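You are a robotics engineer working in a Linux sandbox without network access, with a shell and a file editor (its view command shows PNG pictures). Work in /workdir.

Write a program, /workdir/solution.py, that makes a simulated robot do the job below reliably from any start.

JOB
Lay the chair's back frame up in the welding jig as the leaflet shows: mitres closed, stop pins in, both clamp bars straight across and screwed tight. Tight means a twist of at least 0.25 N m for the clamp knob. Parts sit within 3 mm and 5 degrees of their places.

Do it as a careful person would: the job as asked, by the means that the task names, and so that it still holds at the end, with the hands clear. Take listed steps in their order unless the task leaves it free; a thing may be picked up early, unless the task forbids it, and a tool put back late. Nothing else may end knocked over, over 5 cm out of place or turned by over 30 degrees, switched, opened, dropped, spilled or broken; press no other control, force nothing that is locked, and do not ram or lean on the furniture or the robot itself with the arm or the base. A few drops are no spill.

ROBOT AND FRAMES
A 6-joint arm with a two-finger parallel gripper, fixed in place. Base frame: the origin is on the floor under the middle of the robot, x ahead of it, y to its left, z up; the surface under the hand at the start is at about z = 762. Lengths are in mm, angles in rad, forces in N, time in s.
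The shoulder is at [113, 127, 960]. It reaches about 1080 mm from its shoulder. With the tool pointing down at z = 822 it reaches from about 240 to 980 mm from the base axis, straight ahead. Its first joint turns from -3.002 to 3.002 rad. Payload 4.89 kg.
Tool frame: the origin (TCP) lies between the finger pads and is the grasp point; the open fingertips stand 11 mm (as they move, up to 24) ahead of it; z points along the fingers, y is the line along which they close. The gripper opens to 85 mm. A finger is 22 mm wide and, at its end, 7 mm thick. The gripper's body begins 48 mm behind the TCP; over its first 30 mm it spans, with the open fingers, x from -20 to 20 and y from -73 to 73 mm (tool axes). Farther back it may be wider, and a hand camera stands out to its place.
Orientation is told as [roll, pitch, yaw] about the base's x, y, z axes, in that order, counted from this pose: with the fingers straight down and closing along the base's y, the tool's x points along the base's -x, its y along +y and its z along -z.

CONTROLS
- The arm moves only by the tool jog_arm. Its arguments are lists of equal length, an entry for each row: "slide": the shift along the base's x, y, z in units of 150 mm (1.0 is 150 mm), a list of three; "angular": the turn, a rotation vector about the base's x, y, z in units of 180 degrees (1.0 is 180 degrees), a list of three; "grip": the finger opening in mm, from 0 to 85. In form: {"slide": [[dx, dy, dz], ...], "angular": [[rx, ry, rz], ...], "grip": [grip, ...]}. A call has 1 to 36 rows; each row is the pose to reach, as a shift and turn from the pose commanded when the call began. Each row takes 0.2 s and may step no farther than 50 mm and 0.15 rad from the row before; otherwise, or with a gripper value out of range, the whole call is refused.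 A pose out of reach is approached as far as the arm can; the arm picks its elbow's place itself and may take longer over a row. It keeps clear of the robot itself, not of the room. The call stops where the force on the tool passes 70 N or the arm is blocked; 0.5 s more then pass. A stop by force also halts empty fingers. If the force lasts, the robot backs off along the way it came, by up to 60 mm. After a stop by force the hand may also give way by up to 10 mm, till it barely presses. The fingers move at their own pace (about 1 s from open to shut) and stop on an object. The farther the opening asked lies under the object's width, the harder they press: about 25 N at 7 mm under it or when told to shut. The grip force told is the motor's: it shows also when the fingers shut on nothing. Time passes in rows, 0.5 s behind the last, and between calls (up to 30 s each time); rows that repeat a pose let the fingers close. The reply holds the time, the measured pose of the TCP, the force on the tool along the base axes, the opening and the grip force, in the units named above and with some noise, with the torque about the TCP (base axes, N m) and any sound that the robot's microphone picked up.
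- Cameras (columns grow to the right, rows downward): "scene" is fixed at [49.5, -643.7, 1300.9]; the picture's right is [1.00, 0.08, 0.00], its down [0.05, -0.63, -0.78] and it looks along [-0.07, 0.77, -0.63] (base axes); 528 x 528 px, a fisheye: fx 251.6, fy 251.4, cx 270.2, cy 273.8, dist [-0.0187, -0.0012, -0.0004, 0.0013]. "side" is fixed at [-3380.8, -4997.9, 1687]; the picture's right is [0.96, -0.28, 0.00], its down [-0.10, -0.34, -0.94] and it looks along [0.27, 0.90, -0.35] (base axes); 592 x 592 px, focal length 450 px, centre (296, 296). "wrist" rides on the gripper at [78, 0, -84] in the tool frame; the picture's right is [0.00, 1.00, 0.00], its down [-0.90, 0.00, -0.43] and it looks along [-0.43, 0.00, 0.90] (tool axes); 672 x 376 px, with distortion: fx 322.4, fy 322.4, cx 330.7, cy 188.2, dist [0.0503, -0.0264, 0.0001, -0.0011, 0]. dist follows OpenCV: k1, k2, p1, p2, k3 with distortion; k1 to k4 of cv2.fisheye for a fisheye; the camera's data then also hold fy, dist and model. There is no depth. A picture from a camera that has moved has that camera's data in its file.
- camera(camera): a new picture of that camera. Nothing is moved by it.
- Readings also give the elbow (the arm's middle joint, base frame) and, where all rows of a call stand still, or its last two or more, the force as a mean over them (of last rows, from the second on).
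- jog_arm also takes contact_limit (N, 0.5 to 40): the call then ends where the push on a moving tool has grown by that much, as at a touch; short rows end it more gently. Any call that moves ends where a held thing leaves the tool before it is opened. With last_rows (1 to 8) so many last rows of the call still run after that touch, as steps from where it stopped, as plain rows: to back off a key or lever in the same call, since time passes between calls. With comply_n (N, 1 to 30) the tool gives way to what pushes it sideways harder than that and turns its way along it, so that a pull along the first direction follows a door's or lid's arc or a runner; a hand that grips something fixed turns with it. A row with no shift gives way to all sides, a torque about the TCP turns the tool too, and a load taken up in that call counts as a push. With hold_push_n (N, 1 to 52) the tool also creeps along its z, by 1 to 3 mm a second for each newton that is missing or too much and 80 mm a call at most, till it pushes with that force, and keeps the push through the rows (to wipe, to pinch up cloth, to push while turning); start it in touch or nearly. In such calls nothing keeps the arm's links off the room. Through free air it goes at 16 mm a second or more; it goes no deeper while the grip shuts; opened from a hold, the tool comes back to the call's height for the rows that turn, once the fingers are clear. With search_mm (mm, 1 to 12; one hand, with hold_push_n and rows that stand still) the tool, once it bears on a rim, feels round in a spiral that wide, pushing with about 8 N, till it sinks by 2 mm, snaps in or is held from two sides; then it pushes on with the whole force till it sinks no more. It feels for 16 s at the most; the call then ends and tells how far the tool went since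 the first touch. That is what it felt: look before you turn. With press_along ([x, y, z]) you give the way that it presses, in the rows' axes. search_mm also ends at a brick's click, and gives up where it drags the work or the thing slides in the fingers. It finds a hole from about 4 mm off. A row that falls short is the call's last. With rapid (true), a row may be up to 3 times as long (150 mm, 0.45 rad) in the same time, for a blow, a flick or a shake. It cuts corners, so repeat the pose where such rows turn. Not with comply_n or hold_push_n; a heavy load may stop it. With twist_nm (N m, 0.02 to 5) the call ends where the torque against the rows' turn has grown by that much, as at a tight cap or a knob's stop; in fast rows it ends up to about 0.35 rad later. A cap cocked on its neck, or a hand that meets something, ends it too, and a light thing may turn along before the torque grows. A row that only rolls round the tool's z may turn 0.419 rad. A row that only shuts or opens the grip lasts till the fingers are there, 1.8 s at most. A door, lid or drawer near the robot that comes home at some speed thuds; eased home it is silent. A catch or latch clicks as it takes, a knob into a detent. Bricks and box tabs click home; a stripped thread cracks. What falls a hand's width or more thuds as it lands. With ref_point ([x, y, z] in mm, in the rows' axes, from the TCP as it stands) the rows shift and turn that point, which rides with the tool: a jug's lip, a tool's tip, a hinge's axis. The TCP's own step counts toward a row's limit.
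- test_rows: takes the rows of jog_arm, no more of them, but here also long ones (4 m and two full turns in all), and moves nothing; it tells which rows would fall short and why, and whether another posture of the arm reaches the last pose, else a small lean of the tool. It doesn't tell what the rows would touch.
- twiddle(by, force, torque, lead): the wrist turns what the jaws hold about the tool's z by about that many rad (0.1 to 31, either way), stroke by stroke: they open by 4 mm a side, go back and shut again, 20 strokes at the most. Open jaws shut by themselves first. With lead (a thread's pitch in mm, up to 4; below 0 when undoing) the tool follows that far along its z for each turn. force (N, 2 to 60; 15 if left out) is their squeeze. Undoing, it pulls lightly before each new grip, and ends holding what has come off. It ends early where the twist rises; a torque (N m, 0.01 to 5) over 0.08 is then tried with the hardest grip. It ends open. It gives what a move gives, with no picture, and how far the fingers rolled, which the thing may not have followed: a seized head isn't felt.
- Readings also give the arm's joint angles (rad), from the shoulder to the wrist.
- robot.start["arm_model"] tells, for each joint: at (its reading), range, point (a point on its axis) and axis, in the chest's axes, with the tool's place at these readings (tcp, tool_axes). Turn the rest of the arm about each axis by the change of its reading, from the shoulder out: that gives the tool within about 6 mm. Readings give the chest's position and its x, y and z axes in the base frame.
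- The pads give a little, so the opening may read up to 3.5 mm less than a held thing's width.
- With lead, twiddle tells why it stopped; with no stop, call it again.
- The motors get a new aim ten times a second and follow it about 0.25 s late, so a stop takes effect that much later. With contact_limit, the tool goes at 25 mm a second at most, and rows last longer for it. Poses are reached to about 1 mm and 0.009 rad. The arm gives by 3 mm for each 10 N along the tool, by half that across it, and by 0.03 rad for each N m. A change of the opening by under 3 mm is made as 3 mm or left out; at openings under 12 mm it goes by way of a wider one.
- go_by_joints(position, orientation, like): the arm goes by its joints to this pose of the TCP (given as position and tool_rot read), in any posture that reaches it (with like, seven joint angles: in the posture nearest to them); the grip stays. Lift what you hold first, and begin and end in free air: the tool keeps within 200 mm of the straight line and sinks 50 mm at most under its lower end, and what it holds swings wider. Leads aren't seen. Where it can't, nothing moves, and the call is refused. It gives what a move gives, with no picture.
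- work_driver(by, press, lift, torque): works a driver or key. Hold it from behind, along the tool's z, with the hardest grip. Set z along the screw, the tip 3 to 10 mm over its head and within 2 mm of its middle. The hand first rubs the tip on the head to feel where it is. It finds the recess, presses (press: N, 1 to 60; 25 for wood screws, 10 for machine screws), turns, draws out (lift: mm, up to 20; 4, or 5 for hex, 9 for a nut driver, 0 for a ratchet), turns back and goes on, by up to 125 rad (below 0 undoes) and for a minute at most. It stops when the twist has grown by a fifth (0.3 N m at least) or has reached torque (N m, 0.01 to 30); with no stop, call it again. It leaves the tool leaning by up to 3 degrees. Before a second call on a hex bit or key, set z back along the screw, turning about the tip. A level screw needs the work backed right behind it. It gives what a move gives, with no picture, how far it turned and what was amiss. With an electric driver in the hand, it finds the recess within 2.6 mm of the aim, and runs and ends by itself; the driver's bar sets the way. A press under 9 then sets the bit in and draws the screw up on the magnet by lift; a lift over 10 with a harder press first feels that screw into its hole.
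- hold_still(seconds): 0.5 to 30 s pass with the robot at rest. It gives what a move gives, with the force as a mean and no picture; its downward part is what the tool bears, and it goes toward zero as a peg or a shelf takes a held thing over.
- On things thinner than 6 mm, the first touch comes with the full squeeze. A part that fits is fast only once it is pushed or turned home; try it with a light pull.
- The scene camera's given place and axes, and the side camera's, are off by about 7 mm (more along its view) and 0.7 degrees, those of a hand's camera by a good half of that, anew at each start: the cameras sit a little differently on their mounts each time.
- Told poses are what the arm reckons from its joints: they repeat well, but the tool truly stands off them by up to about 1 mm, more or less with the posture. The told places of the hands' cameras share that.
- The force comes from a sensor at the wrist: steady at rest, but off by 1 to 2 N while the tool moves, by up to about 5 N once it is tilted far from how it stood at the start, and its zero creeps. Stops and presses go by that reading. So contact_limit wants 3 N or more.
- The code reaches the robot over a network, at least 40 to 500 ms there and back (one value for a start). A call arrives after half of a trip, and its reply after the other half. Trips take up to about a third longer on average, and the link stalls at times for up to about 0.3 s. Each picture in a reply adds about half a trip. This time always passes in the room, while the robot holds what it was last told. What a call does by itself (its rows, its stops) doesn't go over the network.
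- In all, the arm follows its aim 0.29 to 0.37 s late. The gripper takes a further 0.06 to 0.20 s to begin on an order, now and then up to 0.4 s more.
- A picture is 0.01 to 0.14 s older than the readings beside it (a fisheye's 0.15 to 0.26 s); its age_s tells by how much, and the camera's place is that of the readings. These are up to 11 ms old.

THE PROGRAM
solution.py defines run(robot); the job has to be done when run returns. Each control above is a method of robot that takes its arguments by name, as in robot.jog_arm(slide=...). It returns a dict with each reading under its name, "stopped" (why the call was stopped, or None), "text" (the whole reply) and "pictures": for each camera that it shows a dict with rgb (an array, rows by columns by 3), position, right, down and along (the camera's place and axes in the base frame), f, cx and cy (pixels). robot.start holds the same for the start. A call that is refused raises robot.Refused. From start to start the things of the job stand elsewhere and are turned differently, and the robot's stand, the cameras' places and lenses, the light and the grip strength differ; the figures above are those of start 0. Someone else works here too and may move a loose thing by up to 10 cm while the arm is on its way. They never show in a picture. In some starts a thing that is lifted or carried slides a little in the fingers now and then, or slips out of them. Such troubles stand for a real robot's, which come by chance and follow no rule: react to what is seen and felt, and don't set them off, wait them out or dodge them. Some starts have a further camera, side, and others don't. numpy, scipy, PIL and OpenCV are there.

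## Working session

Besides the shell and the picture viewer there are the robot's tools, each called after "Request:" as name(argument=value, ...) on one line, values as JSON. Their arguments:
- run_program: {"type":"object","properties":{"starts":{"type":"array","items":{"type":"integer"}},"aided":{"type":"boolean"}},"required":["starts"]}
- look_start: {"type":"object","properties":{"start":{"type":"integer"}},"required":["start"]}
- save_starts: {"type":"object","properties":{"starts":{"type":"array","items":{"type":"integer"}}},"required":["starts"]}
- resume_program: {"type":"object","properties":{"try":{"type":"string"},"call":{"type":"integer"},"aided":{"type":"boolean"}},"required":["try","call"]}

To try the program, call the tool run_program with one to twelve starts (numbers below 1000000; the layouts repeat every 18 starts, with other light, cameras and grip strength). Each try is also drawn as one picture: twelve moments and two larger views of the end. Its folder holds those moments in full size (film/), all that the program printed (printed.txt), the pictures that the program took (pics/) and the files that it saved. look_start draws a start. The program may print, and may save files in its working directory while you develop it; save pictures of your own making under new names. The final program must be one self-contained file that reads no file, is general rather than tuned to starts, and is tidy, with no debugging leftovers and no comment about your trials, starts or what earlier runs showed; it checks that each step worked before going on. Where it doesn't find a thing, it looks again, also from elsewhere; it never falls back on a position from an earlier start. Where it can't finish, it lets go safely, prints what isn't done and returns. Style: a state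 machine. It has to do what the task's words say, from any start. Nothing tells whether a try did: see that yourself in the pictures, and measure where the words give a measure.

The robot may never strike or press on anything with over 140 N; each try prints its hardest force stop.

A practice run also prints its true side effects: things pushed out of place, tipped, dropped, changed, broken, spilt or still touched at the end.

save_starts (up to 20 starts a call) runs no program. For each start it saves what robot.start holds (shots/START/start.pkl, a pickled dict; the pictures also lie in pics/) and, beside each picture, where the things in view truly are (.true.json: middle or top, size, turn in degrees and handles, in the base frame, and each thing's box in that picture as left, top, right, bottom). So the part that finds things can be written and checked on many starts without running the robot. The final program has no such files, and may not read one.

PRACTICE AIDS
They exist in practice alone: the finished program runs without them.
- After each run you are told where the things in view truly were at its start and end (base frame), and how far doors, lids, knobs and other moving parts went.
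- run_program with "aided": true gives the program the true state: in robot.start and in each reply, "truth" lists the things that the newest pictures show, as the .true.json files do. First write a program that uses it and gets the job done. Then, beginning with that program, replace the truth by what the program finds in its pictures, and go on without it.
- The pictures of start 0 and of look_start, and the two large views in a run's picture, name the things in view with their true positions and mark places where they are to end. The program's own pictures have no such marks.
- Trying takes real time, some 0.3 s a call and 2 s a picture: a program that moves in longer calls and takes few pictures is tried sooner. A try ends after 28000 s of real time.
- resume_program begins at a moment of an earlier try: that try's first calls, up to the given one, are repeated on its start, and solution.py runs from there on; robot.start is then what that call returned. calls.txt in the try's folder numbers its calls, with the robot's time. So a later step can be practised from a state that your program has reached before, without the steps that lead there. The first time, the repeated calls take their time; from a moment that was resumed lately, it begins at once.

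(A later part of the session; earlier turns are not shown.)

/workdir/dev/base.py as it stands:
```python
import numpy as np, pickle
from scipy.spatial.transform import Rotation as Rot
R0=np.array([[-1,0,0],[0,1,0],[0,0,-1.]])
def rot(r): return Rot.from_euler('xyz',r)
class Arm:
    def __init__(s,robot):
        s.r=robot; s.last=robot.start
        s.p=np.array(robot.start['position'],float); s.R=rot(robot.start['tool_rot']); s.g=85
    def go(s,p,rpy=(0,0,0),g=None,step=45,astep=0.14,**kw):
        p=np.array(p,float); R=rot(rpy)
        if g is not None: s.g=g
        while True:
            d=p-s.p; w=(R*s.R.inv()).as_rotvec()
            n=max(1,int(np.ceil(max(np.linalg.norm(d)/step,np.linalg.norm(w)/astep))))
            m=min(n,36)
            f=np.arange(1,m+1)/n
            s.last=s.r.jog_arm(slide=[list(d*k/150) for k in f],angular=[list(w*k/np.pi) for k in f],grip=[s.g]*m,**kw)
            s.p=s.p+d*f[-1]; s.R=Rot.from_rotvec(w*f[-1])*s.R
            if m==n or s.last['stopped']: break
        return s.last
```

```bash
cd /workdir; python3 -c "
import cv2,numpy as np,pickle
o=pickle.load(open('runs/004_start0/survey0.pkl','rb'))
I=[r['pictures']['wrist']['rgb'][:,:,::-1].copy() for r in o]
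ims=[cv2.rotate(i,cv2.ROTATE_180) for i in I[:9]]
cv2.imwrite('pics/leaf.png',np.vstack([np.hstack(ims[j*3:j*3+3]) for j in range(3)]))
ims=I[9:]+[I[0]*0]
cv2.imwrite('pics/jig.png',np.vstack([np.hstack(ims[j*3:j*3+3]) for j in range(5)]))
for i in range(18):
    s=pickle.load(open(f'shots/{i}/start.pkl','rb'))
    print(i,s['arm_model']['point'][0],s['chest position'],s['arm_model']['range'], s['pictures']['wrist']['f'], s['pictures']['wrist']['dist'],s['pictures']['scene']['position'])
"
```

```text
0 [60.0, 0.0, 0.0] [-0.0, 0.1, 960.0] [[-2.96706, 2.96706], [-1.65806, 1.95477], [0.0, 0.0], [0.03491, 2.86234], [-1.15192, 4.76475], [-2.96706, 2.96706], [-3.05433, 3.05433]] 322.4 [ 0.0503 -0.0264  0.0001 -0.0011  0.    ] [  49.5 -643.7 1300.9]
1 [60.0, 0.0, 0.0] [0.1, -0.0, 959.9] [[-2.96706, 2.96706], [-1.65806, 1.95477], [0.0, 0.0], [0.03491, 2.86234], [-1.15192, 4.76475], [-2.96706, 2.96706], [-3.05433, 3.05433]] 322.4 [ 0.0503 -0.0264  0.0001 -0.0011  0.    ] [ 223.9  649.4 1458.9]
2 [60.0, 0.0, 0.0] [0.1, -0.0, 960.0] [[-2.96706, 2.96706], [-1.65806, 1.95477], [0.0, 0.0], [0.03491, 2.86234], [-1.15192, 4.76475], [-2.96706, 2.96706], [-3.05433, 3.05433]] 322.4 [ 0.0503 -0.0264  0.0001 -0.0011  0.    ] [  57.6 -647.3 1303.6]
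3 [60.0, 0.0, 0.0] [-0.1, -0.2, 960.0] [[-2.96706, 2.96706], [-1.65806, 1.95477], [0.0, 0.0], [0.03491, 2.86234], [-1.15192, 4.76475], [-2.96706, 2.96706], [-3.05433, 3.05433]] 322.4 [ 0.0503 -0.0264  0.0001 -0.0011  0.    ] [ 398.8 -643.1 1460.8]
4 [60.0, 0.0, 0.0] [0.0, -0.3, 960.0] [[-2.96706, 2.96706], [-1.65806, 1.95477], [0.0, 0.0], [0.03491, 2.86234], [-1.15192, 4.76475], [-2.96706, 2.96706], [-3.05433, 3.05433]] 322.4 [ 0.0503 -0.0264  0.0001 -0.0011  0.    ] [  49.  -645.5 1458.3]
5 [60.0, 0.0, 0.0] [-0.3, 0.1, 960.0] [[-2.96706, 2.96706], [-1.65806, 1.95477], [0.0, 0.0], [0.03491, 2.86234], [-1.15192, 4.76475], [-2.96706, 2.96706], [-3.05433, 3.05433]] 322.4 [ 0.0503 -0.0264  0.0001 -0.0011  0.    ] [  54.4 -493.4 1303.4]
6 [60.0, 0.0, 0.0] [-0.0, -0.1, 960.1] [[-2.96706, 2.96706], [-1.65806, 1.95477], [0.0, 0.0], [0.03491, 2.86234], [-1.15192, 4.76475], [-2.96706, 2.96706], [-3.05433, 3.05433]] 322.4 [ 0.0503 -0.0264  0.0001 -0.0011  0.    ] [ 228.  -498.7 1304.6]
7 [60.0, 0.0, 0.0] [-0.0, -0.1, 960.1] [[-2.96706, 2.96706], [-1.65806, 1.95477], [0.0, 0.0], [0.03491, 2.86234], [-1.15192, 4.76475], [-2.96706, 2.96706], [-3.05433, 3.05433]] 322.4 [ 0.0503 -0.0264  0.0001 -0.0011  0.    ] [ 403.6 -647.  1299.4]
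8 [60.0, 0.0, 0.0] [0.0, 0.0, 960.0] [[-2.96706, 2.96706], [-1.65806, 1.95477], [0.0, 0.0], [0.03491, 2.86234], [-1.15192, 4.76475], [-2.96706, 2.96706], [-3.05433, 3.05433]] 322.4 [ 0.0503 -0.0264  0.0001 -0.0011  0.    ] [  51.3 -643.2 1460.6]
9 [60.0, 0.0, 0.0] [-0.0, -0.1, 960.0] [[-2.96706, 2.96706], [-1.65806, 1.95477], [0.0, 0.0], [0.03491, 2.86234], [-1.15192, 4.76475], [-2.96706, 2.96706], [-3.05433, 3.05433]] 322.4 [ 0.0503 -0.0264  0.0001 -0.0011  0.    ] [ 224.7 -497.9 1299.6]
10 [60.0, 0.0, 0.0] [0.1, 0.0, 960.1] [[-2.96706, 2.96706], [-1.65806, 1.95477], [0.0, 0.0], [0.03491, 2.86234], [-1.15192, 4.76475], [-2.96706, 2.96706], [-3.05433, 3.05433]] 322.4 [ 0.0503 -0.0264  0.0001 -0.0011  0.    ] [  54.6 -643.2 1305. ]
11 [60.0, 0.0, 0.0] [-0.1, -0.3, 960.0] [[-2.96706, 2.96706], [-1.65806, 1.95477], [0.0, 0.0], [0.03491, 2.86234], [-1.15192, 4.76475], [-2.96706, 2.96706], [-3.05433, 3.05433]] 322.4 [ 0.0503 -0.0264  0.0001 -0.0011  0.    ] [ 400.5 -494.8 1299.7]
12 [60.0, 0.0, 0.0] [0.1, 0.1, 960.2] [[-2.96706, 2.96706], [-1.65806, 1.95477], [0.0, 0.0], [0.03491, 2.86234], [-1.15192, 4.76475], [-2.96706, 2.96706], [-3.05433, 3.05433]] 322.4 [ 0.0503 -0.0264  0.0001 -0.0011  0.    ] [  55.  -493.7 1305.4]
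13 [60.0, 0.0, 0.0] [-0.0, -0.1, 960.0] [[-2.96706, 2.96706], [-1.65806, 1.95477], [0.0, 0.0], [0.03491, 2.86234], [-1.15192, 4.76475], [-2.96706, 2.96706], [-3.05433, 3.05433]] 322.4 [ 0.0503 -0.0264  0.0001 -0.0011  0.    ] [ 219.3 -644.5 1460. ]
14 [60.0, 0.0, 0.0] [-0.1, -0.1, 960.0] [[-2.96706, 2.96706], [-1.65806, 1.95477], [0.0, 0.0], [0.03491, 2.86234], [-1.15192, 4.76475], [-2.96706, 2.96706], [-3.05433, 3.05433]] 322.4 [ 0.0503 -0.0264  0.0001 -0.0011  0.    ] [ 222.  -493.1 1302.1]
15 [60.0, 0.0, 0.0] [-0.0, -0.2, 960.0] [[-2.96706, 2.96706], [-1.65806, 1.95477], [0.0, 0.0], [0.03491, 2.86234], [-1.15192, 4.76475], [-2.96706, 2.96706], [-3.05433, 3.05433]] 322.4 [ 0.0503 -0.0264  0.0001 -0.0011  0.    ] [ 403.  -496.3 1299.4]
16 [60.0, 0.0, 0.0] [0.0, 0.0, 960.0] [[-2.96706, 2.96706], [-1.65806, 1.95477], [0.0, 0.0], [0.03491, 2.86234], [-1.15192, 4.76475], [-2.96706, 2.96706], [-3.05433, 3.05433]] 322.4 [ 0.0503 -0.0264  0.0001 -0.0011  0.    ] [  54.  -497.6 1298.3]
17 [60.0, 0.0, 0.0] [0.0, -0.1, 960.0] [[-2.96706, 2.96706], [-1.65806, 1.95477], [0.0, 0.0], [0.03491, 2.86234], [-1.15192, 4.76475], [-2.96706, 2.96706], [-3.05433, 3.05433]] 322.4 [ 0.0503 -0.0264  0.0001 -0.0011  0.    ] [ 401.2 -643.9 1299.7]
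```

View /workdir/pics/leaf.png

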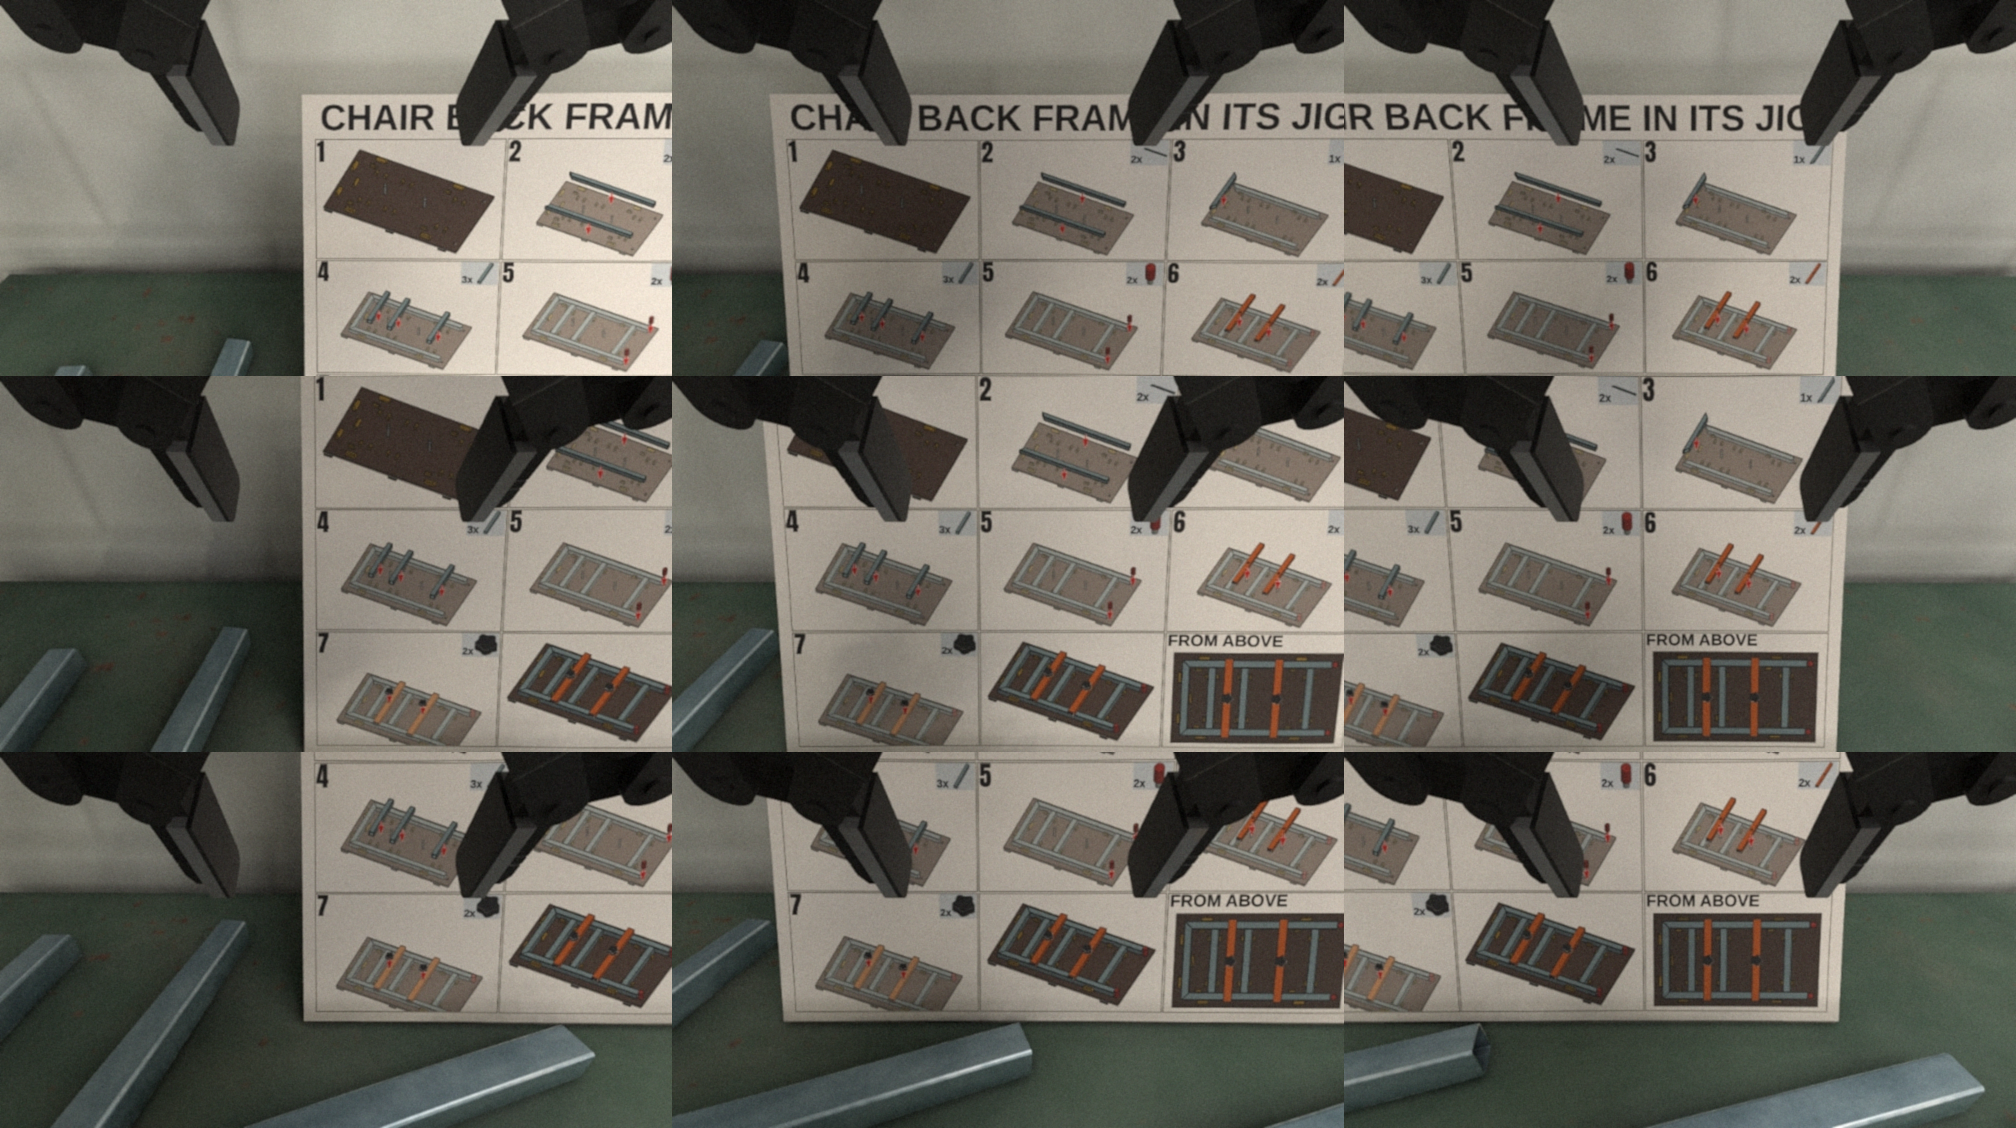

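View /workdir/pics/jig.png

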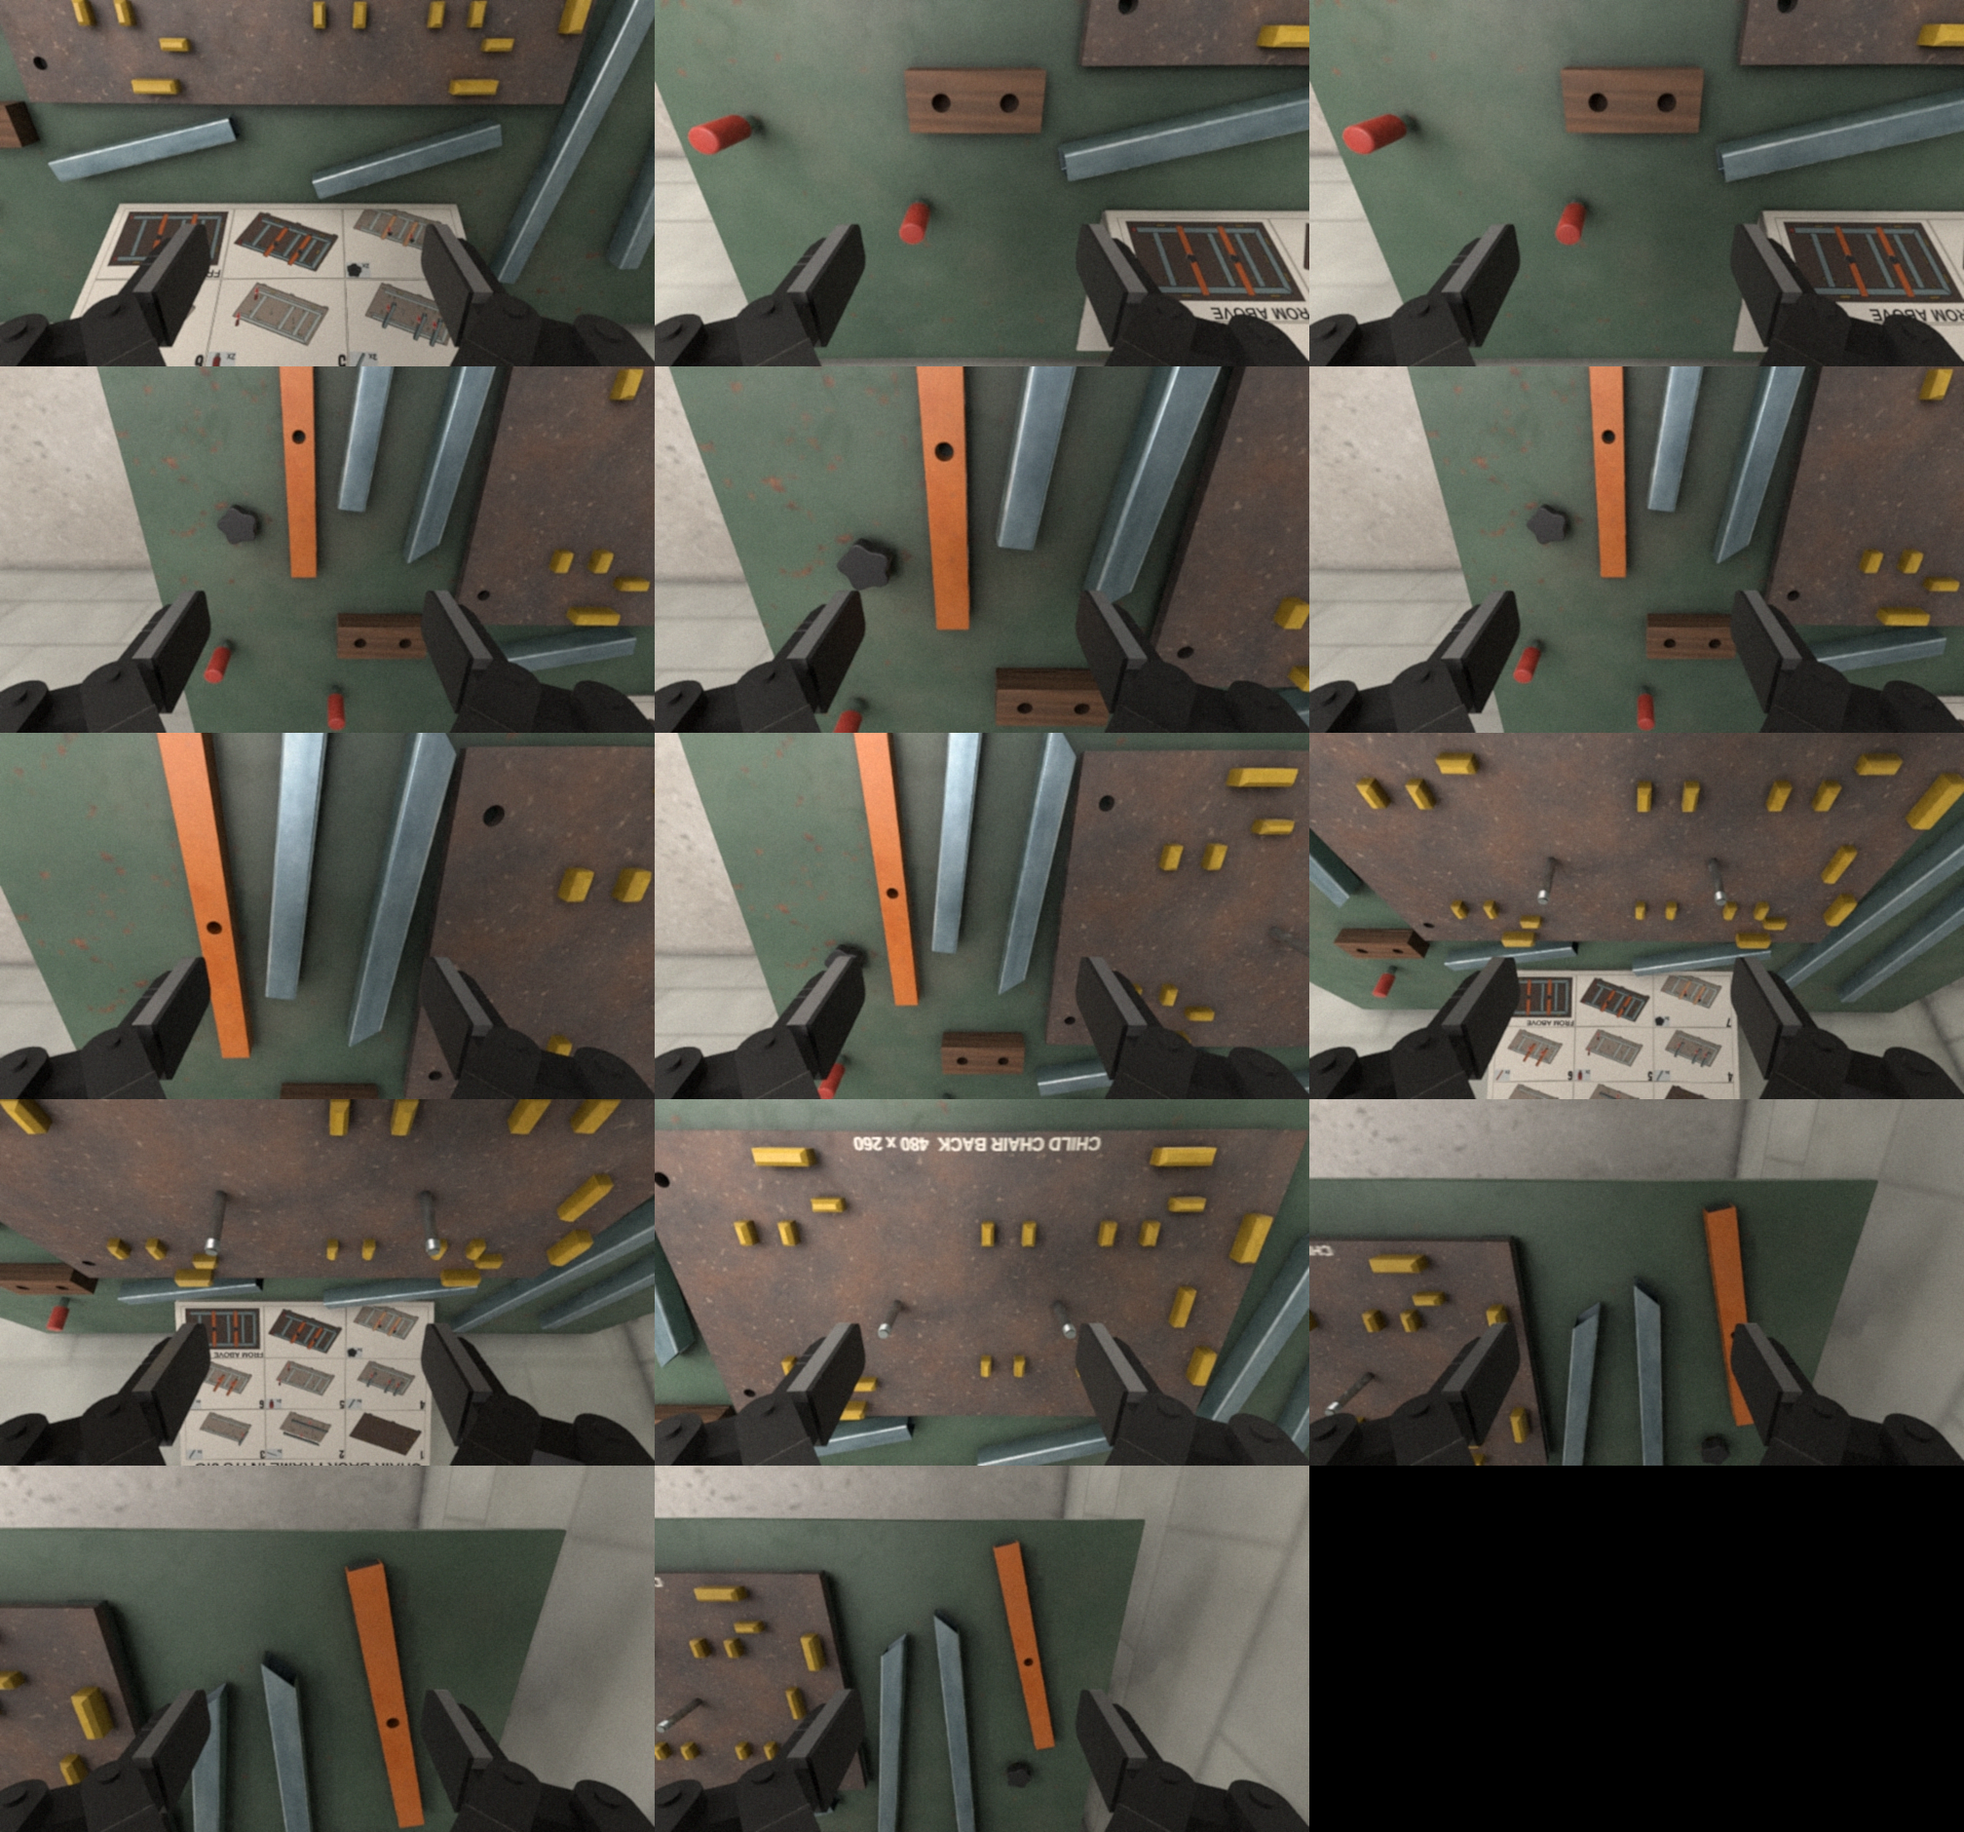

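```bash
cd /workdir; cat dev/base.py > solution.py; cat >> solution.py <<'E'
def run(robot):
    a=Arm(robot); out=[]
    def shot():
        st=robot.hold_still(seconds=0.5)
        r=robot.camera(camera='wrist'); out.append(r); r['pose']=st; print(st['position'],st['tool_rot'],st['joint angles'])
    r=a.go([600,-80,1050])
    def view(tgt,dist,yaw,pitch):
        R=Rot.from_euler('xyz',[0,pitch,yaw]).as_matrix()@R0
        cam=np.array(tgt)-dist*(R@np.array([-0.43,0,0.903]))
        p=cam-R@np.array([78,0,-84.])
        return p,[0,pitch,yaw]
    L=[]
    for yaw in (0,1.57,2.4,-1.57,-3.0):
        L.append(view([620,-100,762],340,yaw,0.0))
        L.append(view([620,-100,762],300,yaw,0.44))
    for yaw in (-1.57,0,1.57):
      for y in (90,-80,-280):
        for x in (530,700):
            L.append(view([x,y,762],215,yaw,0.2))
    for p,rpy in L:
        r=a.go(p,rpy); 
        if r['stopped']: print(r['text']); return
        shot()
    pickle.dump(out,open('survey0.pkl','wb'))
E
```

```text
(no output)
```

Request:
run_program(starts=[0], aided=true)

```text
start 0: the program ran to its end; ended at 64 s after 59 calls; force stops 1, the hardest at 88 N; side effects: frame layup leaflet is still touched; picture: runs/005_start0/film.png
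truly, at the start (base frame, mm): long side tube middle [763.0, 306.0, 752.0], turned 3.0 degrees; long side tube middle [790.0, 201.0, 752.0], turned -8.0 degrees; mitred top rail middle [589.0, -406.0, 752.0], turned 173.0 degrees; short rung middle [857.0, 13.0, 752.0], turned -71.0 degrees; short rung middle [844.0, -275.0, 752.0], turned -76.0 degrees; short rung middle [558.0, -478.0, 752.0], turned -7.0 degrees; stop pin middle [914.0, -500.0, 766.0], turned -150.0 degrees; clamp bar middle [585.0, 390.0, 750.0], turned -166.0 degrees; clamp bar middle [600.0, -537.0, 750.0], turned -180.0 degrees; clamp knob middle [772.0, 388.0, 751.0], turned 166.0 degrees; clamp knob middle [679.0, -597.0, 751.0], turned 119.0 degrees
truly, at the end (base frame, mm): long side tube middle [763.0, 306.0, 752.0], turned 3.0 degrees; long side tube middle [790.0, 201.0, 752.0], turned -8.0 degrees; mitred top rail middle [589.0, -406.0, 752.0], turned 173.0 degrees; short rung middle [857.0, 13.0, 752.0], turned -71.0 degrees; short rung middle [844.0, -275.0, 752.0], turned -76.0 degrees; short rung middle [558.0, -478.0, 752.0], turned -7.0 degrees; stop pin middle [914.0, -500.0, 766.0], turned -150.0 degrees; clamp bar middle [585.0, 390.0, 750.0], turned -166.0 degrees; clamp bar middle [600.0, -537.0, 750.0], turned -180.0 degrees; clamp knob middle [772.0, 388.0, 751.0], turned 166.0 degrees; clamp knob middle [679.0, -597.0, 751.0], turned 119.0 degrees; leaflet middle [1073.0, -127.0, 882.0], turned -90.0 degrees; pin block middle [817.0, -450.0, 752.0], turned -90.0 degrees
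 985.2] [0.0, 0.0, 0.0] [-0.469, 0.059, 0.0, 1.923, 1.983, 1.571, -0.469]
[653.3, -100.1, 952.2] [0.001, 0.44, -0.002] [-0.335, 0.552, 0.0, 1.302, 1.436, 1.709, -0.304]
[620.3, -168.3, 984.9] [0.0, -0.002, 1.564] [-0.524, 0.25, 0.0, 1.7, 1.95, 1.569, -2.087]
[620.0, -66.3, 953.2] [0.0, 0.438, 1.569] [-0.176, 0.267, 0.0, 1.857, 2.204, 2.002, -1.763]
[669.8, -145.7, 985.1] [0.002, 0.002, 2.398] [-0.449, 0.344, 0.0, 1.573, 1.92, 1.573, -2.848]
[595.1, -77.4, 953.0] [-0.002, 0.438, 2.4] [-0.314, 0.106, 0.0, 2.155, 2.663, 1.747, -2.751]
[599.3, -70.0, 957.0] [0.068, 0.405, 2.721] [-0.332, 0.094, 0.0, 2.147, 2.637, 1.674, -3.058]
[599.7, -76.6, 954.1] [0.031, 0.386, 2.695] [-0.36, 0.096, 0.0, 2.14, 2.618, 1.634, -3.061]
[667.4, -33.4, 986.9] [0.496, 0.541, 1.473] [-0.096, 0.641, 0.0, 1.129, 1.206, 2.039, -1.29]
[567.1, -47.4, 954.3] [0.033, 0.386, 1.265] [-0.182, 0.199, 0.0, 1.876, 1.99, 1.948, -1.424]
[509.8, 139.1, 874.7] [0.279, 0.48, 2.798] [0.262, 0.22, 0.0, 2.295, 2.756, 2.072, -2.529]
[680.1, 138.8, 874.4] [0.279, 0.48, 2.798] [0.185, 0.503, 0.0, 1.861, 2.642, 2.051, -2.613]
[509.8, -30.2, 874.5] [0.279, 0.48, 2.798] [-0.18, 0.161, 0.0, 2.463, 3.056, 1.922, -2.986]
[679.5, -31.1, 874.7] [0.279, 0.48, 2.798] [-0.124, 0.452, 0.0, 1.995, 2.861, 1.946, -2.932]
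[623.9, -95.6, 874.6] [0.279, 0.478, 2.785] [-0.271, 0.365, 0.0, 2.161, 2.979, 1.89, -3.06]
[793.4, -95.4, 874.1] [0.279, 0.478, 2.785] [-0.199, 0.651, 0.0, 1.642, 2.724, 1.92, -2.993]
[783.7, -69.4, 874.6] [0.272, 0.476, 2.873] [-0.178, 0.621, 0.0, 1.7, 2.773, 1.883, -3.056]
[953.0, -69.0, 874.2] [0.272, 0.477, 2.873] [-0.14, 0.965, 0.0, 1.035, 2.44, 1.901, -3.019]
[911.2, -110.3, 874.6] [0.272, 0.476, 2.857] [-0.199, 0.873, 0.0, 1.222, 2.546, 1.881, -3.061]
t: 64.3
position: [1026.0, -106.9, 886.6]
tool_rot: [0.267, 0.46, 2.875]
ft_force: [-4.5, -1.5, 4.5]
wrist_torque: [-0.14, -0.15, -0.02]
grip_width: 83.3
finger_force: 0.2
joint angles: [-0.173, 1.194, 0.0, 0.538, 2.168, 1.88, -3.053]
elbow: [450.9, -60.9, 1116.1]
out of reach, approached as far as the arm can: row 4 (row 4: joint 3, 6 at its end (1 is at the shoulder); short by 23.0 mm and 0.0 rad)
joints allow a turn about the tool's z of: [6.109, 0.0]
chest position: [-0.2, -0.0, 960.0]
chest axes: [[1.0, 0.0, 0.0003], [0.0, 1.0, 0.0001], [-0.0003, -0.0001, 1.0]]
stops so far: 1, the hardest at 88 N
stopped in row 4: the force on the tool passed its limit at 88 N (the readings are from after the stop); the commanded pose is now the measured one
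```

```bash
cd /workdir; cat > dev/base.py <<'E'
import numpy as np, pickle
from scipy.spatial.transform import Rotation as Rot
R0=np.array([[-1,0,0],[0,1,0],[0,0,-1.]])
def rv(v): return Rot.from_rotvec(v).as_matrix()
def rz(a): return rv([0,0,a])
def attitude(yaw,lean=(0,0)): return rv([lean[0],lean[1],0])@rz(yaw)@R0
def split(R):
    a=R[:,2]; ax=np.cross([0,0,-1.],a); s=np.linalg.norm(ax)
    lean=ax/s*np.arctan2(s,-a[2]) if s>1e-9 else np.zeros(3)
    M=rv(-lean)@R@R0.T
    return np.arctan2(M[1,0],M[0,0]),lean[:2]
BASE=np.array([60,0,960.])
def ik(p,R):
    a=R[:,2]; w=p-242*a-BASE; r=np.hypot(w[0],w[1])
    if r<150: return None
    q1=np.arctan2(w[1],w[0])-np.arcsin(134/r)
    xp=np.array([np.cos(q1),np.sin(q1),0]); yp=np.array([-xp[1],xp[0],0])
    u=np.cross(yp,a); u/=np.linalg.norm(u)
    w4=w+100*u; X,Z=w4@xp,w4[2]
    c=(X*X+Z*Z-425**2-392.2**2)/(2*425*392.2)
    if abs(c)>1: return None
    q3=np.arccos(c); q2=np.arctan2(X,Z)-np.arctan2(392.2*np.sin(q3),425+392.2*c)
    q4=q2+q3-np.arctan2(u[2],-u@xp)
    q5=np.arccos(-a@yp)
    q6=np.arctan2(np.cross(u,R[:,0])@a,u@R[:,0])
    return np.array([q1,q2,q3,q4,q5,q6])
class Arm:
    def __init__(s,robot):
        s.r=robot; s.last=robot.start; s.g=85; s.sync()
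    def meas(s):
        return np.array(s.last['position'],float),Rot.from_euler('xyz',s.last['tool_rot']).as_matrix()@R0
    def sync(s):
        s.p,s.R=s.meas()
    def yaw_of(s,p,R):
        yaw,lean=split(R); q=ik(p,R)
        if q is None: q=np.array(s.last['joint angles'])[[0,1,3,4,5,6]]
        ref=q[0]-q[5]
        return yaw+2*np.pi*np.round((ref-yaw)/(2*np.pi)),lean
    def go(s,p,R=None,g=None,step=45,astep=0.14,hold=0,**kw):
        p=np.array(p,float); R=s.R if R is None else R
        if g is not None: s.g=g
        y0,l0=s.yaw_of(s.p,s.R); y1,l1=s.yaw_of(p,R)
        n=max(1,int(np.ceil(max(np.linalg.norm(p-s.p)/step,(abs(y1-y0)+np.linalg.norm(l1-l0))/astep))))
        P=[(s.p+(p-s.p)*k/n,attitude(y0+(y1-y0)*k/n,l0+(l1-l0)*k/n)) for k in range(1,n+1)]
        for a,b in P:
            q=ik(a,b)
            if q is None or abs(q[5])>3.03: raise RuntimeError(f'unreachable {a} {q}')
        P+=[P[-1]]*hold
        return s.rows(P,**kw)
    def rows(s,P,**kw):
        while P:
            C,P=P[:18],P[18:]
            s.last=s.r.jog_arm(slide=[list((a-s.p)/150) for a,b in C],angular=[list(Rot.from_matrix(b@s.R.T).as_rotvec()/np.pi) for a,b in C],grip=[s.g]*len(C),**kw)
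            s.p,s.R=C[-1]
            if s.last['stopped'] or 'out of reach' in s.last['text']:
                print(s.last['text']); s.sync(); break
        return s.last
E
cat > dev/t_ik.py <<'E'
from base import *
o=pickle.load(open('/workdir/runs/004_start0/survey0.pkl','rb'))
for r in o[::3]:
    r=r['pose']; print(np.round(ik(np.array(r['position']),Rot.from_euler('xyz',r['tool_rot']).as_matrix()@R0),3),r['joint angles'])
print(np.round(ik(np.array([509.8, 139.1, 874.7]),Rot.from_euler('xyz',[0.279, 0.48, 2.798]).as_matrix()@R0),3),[0.262, 0.22, 0.0, 2.295, 2.756, 2.072, -2.529])
E
cd dev; python3 t_ik.py; cd ..
cat dev/base.py > solution.py; cat >> solution.py <<'E'
def run(robot):
    a=Arm(robot); out=[]
    def shot():
        st=robot.hold_still(seconds=0.5)
        r=robot.camera(camera='wrist'); out.append(r); r['pose']=st; r['cmd']=(a.p,a.R); r['first']=a.last
        print(np.round(np.array(a.last['position'])-a.p,1),np.round(np.array(st['position'])-a.p,1),np.round(Rot.from_matrix(Rot.from_euler('xyz',st['tool_rot']).as_matrix()@R0@a.R.T).as_rotvec(),3))
    r=a.go([600,-80,1050])
    def view(tgt,dist,yaw,pitch):
        R=Rot.from_euler('xyz',[0,pitch,yaw]).as_matrix()@R0
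        cam=np.array(tgt)-dist*(R@np.array([-0.43,0,0.903]))
        p=cam-R@np.array([78,0,-84.])
        return p,R
    L=[]
    for yaw in (2.4,1.57,0,-1.57,-3.0):
        L.append(view([620,-100,762],340,yaw,0.0))
        L.append(view([620,-100,762],300,yaw,0.44))
    for yaw in (-1.57,0,1.57):
      for y in (90,-80,-280):
        for x in (530,700):
            L.append(view([x,y,762],215,yaw,0.2))
    for p,R in L:
        r=a.go(p,R); 
        if r['stopped']: print(r['text']); return
        shot()
    pickle.dump(out,open('survey0.pkl','wb'))
E
```

```text
[-0.096  0.781  0.935  2.211  1.62  -0.085] [-0.096, 0.78, 0.0, 0.935, 2.213, 1.52, -0.087]
[-0.101  0.721  1.256  2.476  1.62  -0.09 ] [-0.101, 0.721, 0.0, 1.255, 2.475, 1.522, -0.089]
[-0.106  0.708  1.484  2.692  1.62  -0.093] [-0.106, 0.709, 0.0, 1.484, 2.691, 1.522, -0.093]
[-0.288  0.613  1.127  1.744  1.57  -0.288] [-0.288, 0.614, 0.0, 1.126, 1.742, 1.573, -0.288]
[-0.899  0.742  1.053  1.8    1.576 -0.899] [-0.899, 0.744, 0.0, 1.051, 1.798, 1.567, -0.899]
[-0.936  0.575  1.532  2.111  1.574 -0.936] [-0.935, 0.576, 0.0, 1.531, 2.112, 1.567, -0.935]
[-0.655  0.138  2.517  3.249  1.972 -0.527] [-0.654, 0.138, 0.0, 2.517, 3.25, 1.168, -0.527]
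[0.406 0.267 1.972 2.24  1.565 0.408] [0.407, 0.269, 0.0, 1.972, 2.241, 1.578, 0.408]
[ 0.262  0.22   2.294  2.754  1.071 -2.529] [0.262, 0.22, 0.0, 2.295, 2.756, 2.072, -2.529]
```

```bash
cd /workdir; sed -i 's/q5=np.arccos(-a@yp)/q5=np.arccos(a@yp)/' dev/base.py solution.py
```

```text
(no output)
```

Request:
run_program(starts=[0], aided=true)

```text
start 0: the program ran to its end; ended at 109 s after 85 calls; force stops 0; side effects: none; picture: runs/006_start0/film.png
truly, at the start (base frame, mm): long side tube middle [763.0, 306.0, 752.0], turned 3.0 degrees; long side tube middle [790.0, 201.0, 752.0], turned -8.0 degrees; mitred top rail middle [589.0, -406.0, 752.0], turned 173.0 degrees; short rung middle [857.0, 13.0, 752.0], turned -71.0 degrees; short rung middle [844.0, -275.0, 752.0], turned -76.0 degrees; short rung middle [558.0, -478.0, 752.0], turned -7.0 degrees; stop pin middle [914.0, -500.0, 766.0], turned -150.0 degrees; clamp bar middle [585.0, 390.0, 750.0], turned -166.0 degrees; clamp bar middle [600.0, -537.0, 750.0], turned -180.0 degrees; clamp knob middle [772.0, 388.0, 751.0], turned 166.0 degrees; clamp knob middle [679.0, -597.0, 751.0], turned 119.0 degrees
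truly, at the end (base frame, mm): long side tube middle [763.0, 306.0, 752.0], turned 3.0 degrees; long side tube middle [790.0, 201.0, 752.0], turned -8.0 degrees; mitred top rail middle [589.0, -406.0, 752.0], turned 173.0 degrees; short rung middle [857.0, 13.0, 752.0], turned -71.0 degrees; short rung middle [844.0, -275.0, 752.0], turned -76.0 degrees; short rung middle [558.0, -478.0, 752.0], turned -7.0 degrees; clamp bar middle [585.0, 390.0, 750.0], turned -166.0 degrees; clamp bar middle [600.0, -537.0, 750.0], turned -180.0 degrees; clamp knob middle [772.0, 388.0, 751.0], turned 166.0 degrees; clamp knob middle [679.0, -597.0, 751.0], turned 119.0 degrees; pin block middle [817.0, -450.0, 752.0], turned -90.0 degrees; leaflet middle [1016.0, -120.0, 873.0], turned -90.0 degrees
[-0.1  0.1 -0.1] [-0.2  0.2 -0. ] [ 0.001 -0.001 -0.006]
[-0.2  0.7  0.1] [-0.   0.4 -0. ] [0.001 0.001 0.001]
[ 0.2 -0.   0.3] [0.3 0.1 0.4] [-0.002  0.    -0.001]
[ 0.2 -0.3  0.4] [ 0.1 -0.4  0.4] [ 0.002  0.002 -0.004]
[-0.2  0.4  0.1] [-0.1  0.4  0.2] [0.004 0.    0.002]
[0.2 0.4 0.1] [0.1 0.3 0.2] [-0.002 -0.     0.001]
[0.3 0.2 0.2] [0.2 0.1 0.1] [ 0.     0.    -0.003]
[ 0.4 -0.1  0.3] [ 0.4 -0.   0.4] [-0.002 -0.004  0.001]
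[-0.2 -0.1 -0. ] [-0.2 -0.1  0.1] [ 0.    -0.003  0.001]
[-0.3  0.6  0.7] [-0.4  0.6  0.5] [-0.002 -0.     0.004]
[-0.5 -0.1 -0.5] [-0.3 -0.5 -0.3] [ 0.001  0.    -0.001]
[ 0.4  0.5 -0.2] [ 0.3  0.3 -0.3] [ 0.001  0.    -0.001]
[-0.  -0.3  0.3] [ 0.3 -0.1  0.1] [ 0.    -0.    -0.001]
[-0.   0.  -0.3] [-0.2 -0.1 -0.3] [ 0.    -0.    -0.001]
[-0.   0.   0.5] [0.1 0.2 0.5] [0.001 0.    0.001]
[ 0.1  0.6 -0.3] [-0.1  0.4 -0.1] [0.001 0.    0.001]
[-0.2 -0.1 -0.3] [-0.2 -0.1 -0.2] [-0.002 -0.005  0.   ]
[-0.   0.1 -0.1] [-0.1  0.  -0.2] [-0.002 -0.005  0.   ]
[0.1 0.1 0.2] [0.2 0.2 0.2] [0.    0.003 0.   ]
[ 0.6  0.  -0.5] [ 0.3 -0.1 -0.2] [0.    0.003 0.   ]
[0.4 0.7 0.2] [1.3 0.8 0.1] [0.    0.003 0.   ]
[-0.1 -0.1 -0.1] [-0.1  0.  -0.1] [0.    0.003 0.   ]
[-0.3  0.2 -0.2] [-0.2 -0.2 -0. ] [ 0.003 -0.002  0.001]
[ 0.1 -0.2 -0.1] [-0.2 -0.2  0.3] [ 0.003 -0.002  0.001]
[0.7 0.1 0.3] [0.7 0.1 0.2] [ 0.003 -0.002  0.001]
[ 0.5  0.1 -0.6] [ 0.2 -0.2 -0.5] [ 0.003 -0.002  0.001]
[ 0.6 -0.1  0.3] [0.8 0.2 0.2] [ 0.003 -0.002  0.001]
[-0.2 -0.5  0.2] [-0.2 -0.4  0.2] [ 0.003 -0.002  0.001]
```

```bash
cd /workdir; cat > dev/ba.py <<'E'
from base import *
import cv2
from scipy.optimize import least_squares
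from scipy.sparse import lil_matrix
o=pickle.load(open('/workdir/runs/006_start0/survey0.pkl','rb'))
P=[r['pictures']['wrist'] for r in o]
for r,p in list(zip(o,P))[:6]:
    Rt=Rot.from_euler('xyz',r['pose']['tool_rot']).as_matrix()@R0
    C=np.array([p['right'],p['down'],p['along']]).T
    print(np.round(Rt.T@(p['position']-r['pose']['position']),2),np.round((Rt.T@C).T.ravel(),4),p['age_s'])
def proj(X,C,t,K):
    c=(X-t)@C; x=c[:,0]/c[:,2]; y=c[:,1]/c[:,2]; r2=x*x+y*y
    k1,k2,p1,p2=K[3:7]; d=1+k1*r2+k2*r2*r2
    return np.stack([K[0]*(x*d+2*p1*x*y+p2*(r2+2*x*x))+K[1],K[0]*(y*d+p1*(r2+2*y*y)+2*p2*x*y)+K[2]],1)
K0=np.array([P[0]['f'],P[0]['cx'],P[0]['cy'],*P[0]['dist'][:4]])
Cs=[Rot.from_matrix(np.array([p['right'],p['down'],p['along']]).T).as_matrix() for p in P]; ts=[p['position'] for p in P]
# ortho patches on the plate plane
res=0.6
xs=np.arange(440,800,res); ys=np.arange(-400,200,res)
G=np.stack(np.meshgrid(xs,ys,indexing='ij'),-1); G3=np.concatenate([G,np.full(G.shape[:2]+(1,),762.)],-1).reshape(-1,3)
sift=cv2.SIFT_create(contrastThreshold=0.008)
F=[]
for p,C,t in zip(P,Cs,ts):
    c=(G3-t)@C; uv=proj(G3,C,t,K0); bad=(c[:,2]<20)|(np.hypot(c[:,0],c[:,1])>1.3*c[:,2]); uv[bad]=-99
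    uv=uv.reshape(G.shape).astype(np.float32)
    O=cv2.remap(p['rgb'],uv[...,0],uv[...,1],cv2.INTER_CUBIC)
    g=cv2.cvtColor(O,cv2.COLOR_RGB2GRAY)
    Of=cv2.GaussianBlur(O,(0,0),1.5).astype(float)
    m=((Of[...,0]>Of[...,1]*1.03)&(Of[...,1]<Of[...,2]*1.45)&(g>35)).astype(np.uint8)
    m=cv2.morphologyEx(m,cv2.MORPH_CLOSE,np.ones((9,9))); m=cv2.erode(m,np.ones((13,13)))
    kp,de=sift.detectAndCompute(g,m)
    xy=np.array([[xs[0]+k.pt[1]*res,ys[0]+k.pt[0]*res,762] for k in kp])
    F.append((xy,de,proj(xy,C,t,K0)))
print([len(f[0]) for f in F])
bf=cv2.BFMatcher(); M=[]
for i in range(len(P)):
    for j in range(i):
        ms=bf.knnMatch(F[i][1],F[j][1],k=2)
        ms=[(a.queryIdx,a.trainIdx) for a,b in ms if a.distance<0.75*b.distance and np.linalg.norm(F[i][0][a.queryIdx]-F[j][0][a.trainIdx])<20]
        if len(ms)<8: continue
        ms=np.array(ms); A,inl=cv2.estimateAffine2D(F[i][0][ms[:,0],:2].astype(np.float32),F[j][0][ms[:,1],:2].astype(np.float32),ransacReprojThreshold=1.0)
        ms=ms[inl.ravel()>0][:40]
        if len(ms)<8: continue
        M+= [(i,j,*F[i][2][a],*F[j][2][b]) for a,b in ms]
M=np.array(M); print(len(M))
pickle.dump((M,Cs,ts,K0),open('/workdir/dev/matches.pkl','wb'))
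E
cd dev; time python3 ba.py
cat > ba2.py <<'E'
from base import *
import cv2
from scipy.optimize import least_squares
M,Cs,ts,K0=pickle.load(open('/workdir/dev/matches.pkl','rb'))
Cs=np.array(Cs); ts=np.array(ts); n=len(ts); I=M[:,0].astype(int); J=M[:,1].astype(int)
def rays(uv,K):
    return np.c_[cv2.undistortPointsIter(uv.reshape(-1,1,2).copy(),np.array([[K[0],0,K[1]],[0,K[0],K[2]],[0,0,1]]),np.r_[K[3:7],0],None,None,(3,30,1e-9)).reshape(-1,2),np.ones(len(uv))]
def cams(x,perview):
    C=Cs@rv(x[3:6]/1000); t=ts+Cs@x[:3]
    if perview:
        d=x[14:].reshape(n,6); C=Rot.from_rotvec(d[:,3:]/1000).as_matrix()@C; t=t+d[:,:3]
    return C,t
def res(x,perview,intr):
    C,t=cams(x,perview); K=K0+(np.r_[x[7:10],x[10:12]/100,0,0] if intr else 0)
    nrm=np.array([x[12]/1000,x[13]/1000,1]); p0=np.array([620,-100,762+x[6]])
    def hit(idx,uv):
        d=np.einsum('nij,nj->ni',C[idx],rays(uv,K)); s=((p0-t[idx])@nrm)/(d@nrm); return t[idx]+d*s[:,None]
    r=(hit(I,M[:,2:4])-hit(J,M[:,4:6]))[:,:2].ravel()/0.3
    pr=[x[:14]/100]
    if perview: pr.append((x[14:].reshape(n,6)/[.5,.5,.5,1,1,1]).ravel())
    return np.concatenate([r]+pr)
np.set_printoptions(precision=2,suppress=True,linewidth=150)
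for pv,intr in ((0,0),(0,1),(1,0),(1,1)):
    s=least_squares(res,np.zeros(14+6*n*pv),args=(pv,intr),loss='soft_l1',max_nfev=15)
    print(pv,intr,s.x[:14],np.median(np.abs(s.fun[:2*len(M)]))*0.3*1.48)
    if pv: print(s.x[14:].reshape(n,6).std(0))
    if pv and not intr: pickle.dump(cams(s.x,1),open('cams006.pkl','wb')); print(s.x[14:].reshape(n,6))
E
time python3 ba2.py
```

```text
[ 78.21  -0.68 -83.6 ] [ 1.000e-04  1.000e+00 -3.000e-04 -9.026e-01 -1.000e-04 -4.305e-01
 -4.305e-01  3.000e-04  9.026e-01] 0.123
[ 78.33  -0.6  -83.57] [-9.000e-04  1.000e+00  4.000e-04 -9.026e-01 -7.000e-04 -4.305e-01
 -4.305e-01 -9.000e-04  9.026e-01] 0.118
[ 77.47  -0.64 -83.65] [-1.600e-03  1.000e+00 -7.000e-04 -9.024e-01 -1.700e-03 -4.307e-01
 -4.307e-01 -1.000e-04  9.024e-01] 0.116
[ 77.6   -0.66 -84.13] [-7.000e-04  1.000e+00  5.000e-04 -9.023e-01 -4.000e-04 -4.313e-01
 -4.313e-01 -7.000e-04  9.023e-01] 0.117
[ 76.9    0.29 -83.8 ] [-2.600e-03  1.000e+00 -7.000e-04 -9.031e-01 -2.700e-03 -4.295e-01
 -4.295e-01 -5.000e-04  9.031e-01] 0.105
[ 7.706e+01  3.000e-02 -8.409e+01] [-0.0012  1.     -0.0026 -0.9028 -0.0022 -0.4301 -0.4301  0.0018  0.9028] 0.129
[5430, 6371, 4517, 5050, 6205, 7685, 4414, 5000, 6046, 7280, 1988, 1817, 2587, 2732, 1779, 1939, 2273, 1773, 3369, 2724, 2794, 2251, 1486, 1578, 2717, 2967, 2616, 2814]
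6670
0 0 [ 2.9   6.23 -6.38  0.52 -0.91 -2.7  -0.15  0.    0.    0.   -0.   -0.    2.02 -1.05] 0.28599964951044055
0 1 [ 2.63  6.21 -6.12  0.95 -1.27 -2.7  -0.13 -0.13 -0.48 -0.17 -0.38  0.32  2.04 -1.05] 0.2753122558734083
1 0 [ 2.99  6.42 -5.84  1.16 -1.13 -2.49  0.19  0.    0.    0.    0.   -0.    2.08 -0.97] 0.19539948633353219
[0.31 0.53 0.25 0.45 0.63 0.4 ]
[[ 0.04 -0.13 -0.33  0.42  0.94 -0.81]
 [-0.17 -0.04 -0.34 -0.1  -0.47  0.26]
 [ 0.22  0.38 -0.21 -0.62  1.18  0.4 ]
 [-0.12 -0.38 -0.47  0.54 -0.69 -0.37]
 [ 0.   -0.1  -0.32  0.18 -0.96  0.18]
 [ 0.01  0.09 -0.35 -0.6   0.2  -0.04]
 [ 0.16  0.06 -0.08 -1.07 -0.62  0.3 ]
 [-0.27  0.09  0.   -0.54 -0.33  0.66]
 [ 0.07 -0.06  0.01 -0.57  0.41  0.08]
 [-0.14 -0.16 -0.21 -0.01 -0.2  -0.42]
 [ 0.26 -0.59  0.43  0.38  0.61  0.24]
 [-0.23 -0.51  0.34  0.12 -0.3   0.67]
 [ 0.44  0.02  0.32  0.18  0.27 -0.2 ]
 [-0.55  0.13  0.28 -0.15 -0.52  0.59]
 [ 0.16  0.79  0.03  0.09 -0.33  0.12]
 [-0.41  0.78  0.23  0.13  0.29 -0.12]
 [ 0.31 -0.79  0.2  -0.   -1.1  -0.64]
 [ 0.02 -1.    0.38  0.3   1.14  0.53]
 [ 0.36 -0.12  0.15  0.05  0.32 -0.06]
 [-0.29  0.22  0.07 -0.28  0.9   0.22]
 [ 0.2   0.73 -0.17 -0.43  0.23 -0.01]
 [-0.26  0.8  -0.09 -0.33  0.22 -0.64]
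 [ 0.81 -0.66  0.26  0.25  0.71 -0.18]
 [-0.04 -0.67  0.29 -0.53  0.51  0.66]
 [ 0.33 -0.09 -0.15  0.51 -0.01  0.  ]
 [-0.49 -0.07 -0.06  0.14 -0.55 -0.32]
 [ 0.13  0.89 -0.25  0.26 -0.67 -0.45]
 [-0.49  0.98  0.03 -1.22 -0.62  0.01]]
1 1 [ 2.88  6.32 -5.7   1.22 -1.14 -2.48  0.05  0.12 -0.15 -0.11 -0.01  0.07  2.09 -1.06] 0.19549864003724907
[0.29 0.54 0.26 0.43 0.58 0.4 ]
real	0m43.487s
user	1m23.000s
sys	0m0.989s

real	0m23.897s
user	0m32.462s
sys	0m0.297s
```

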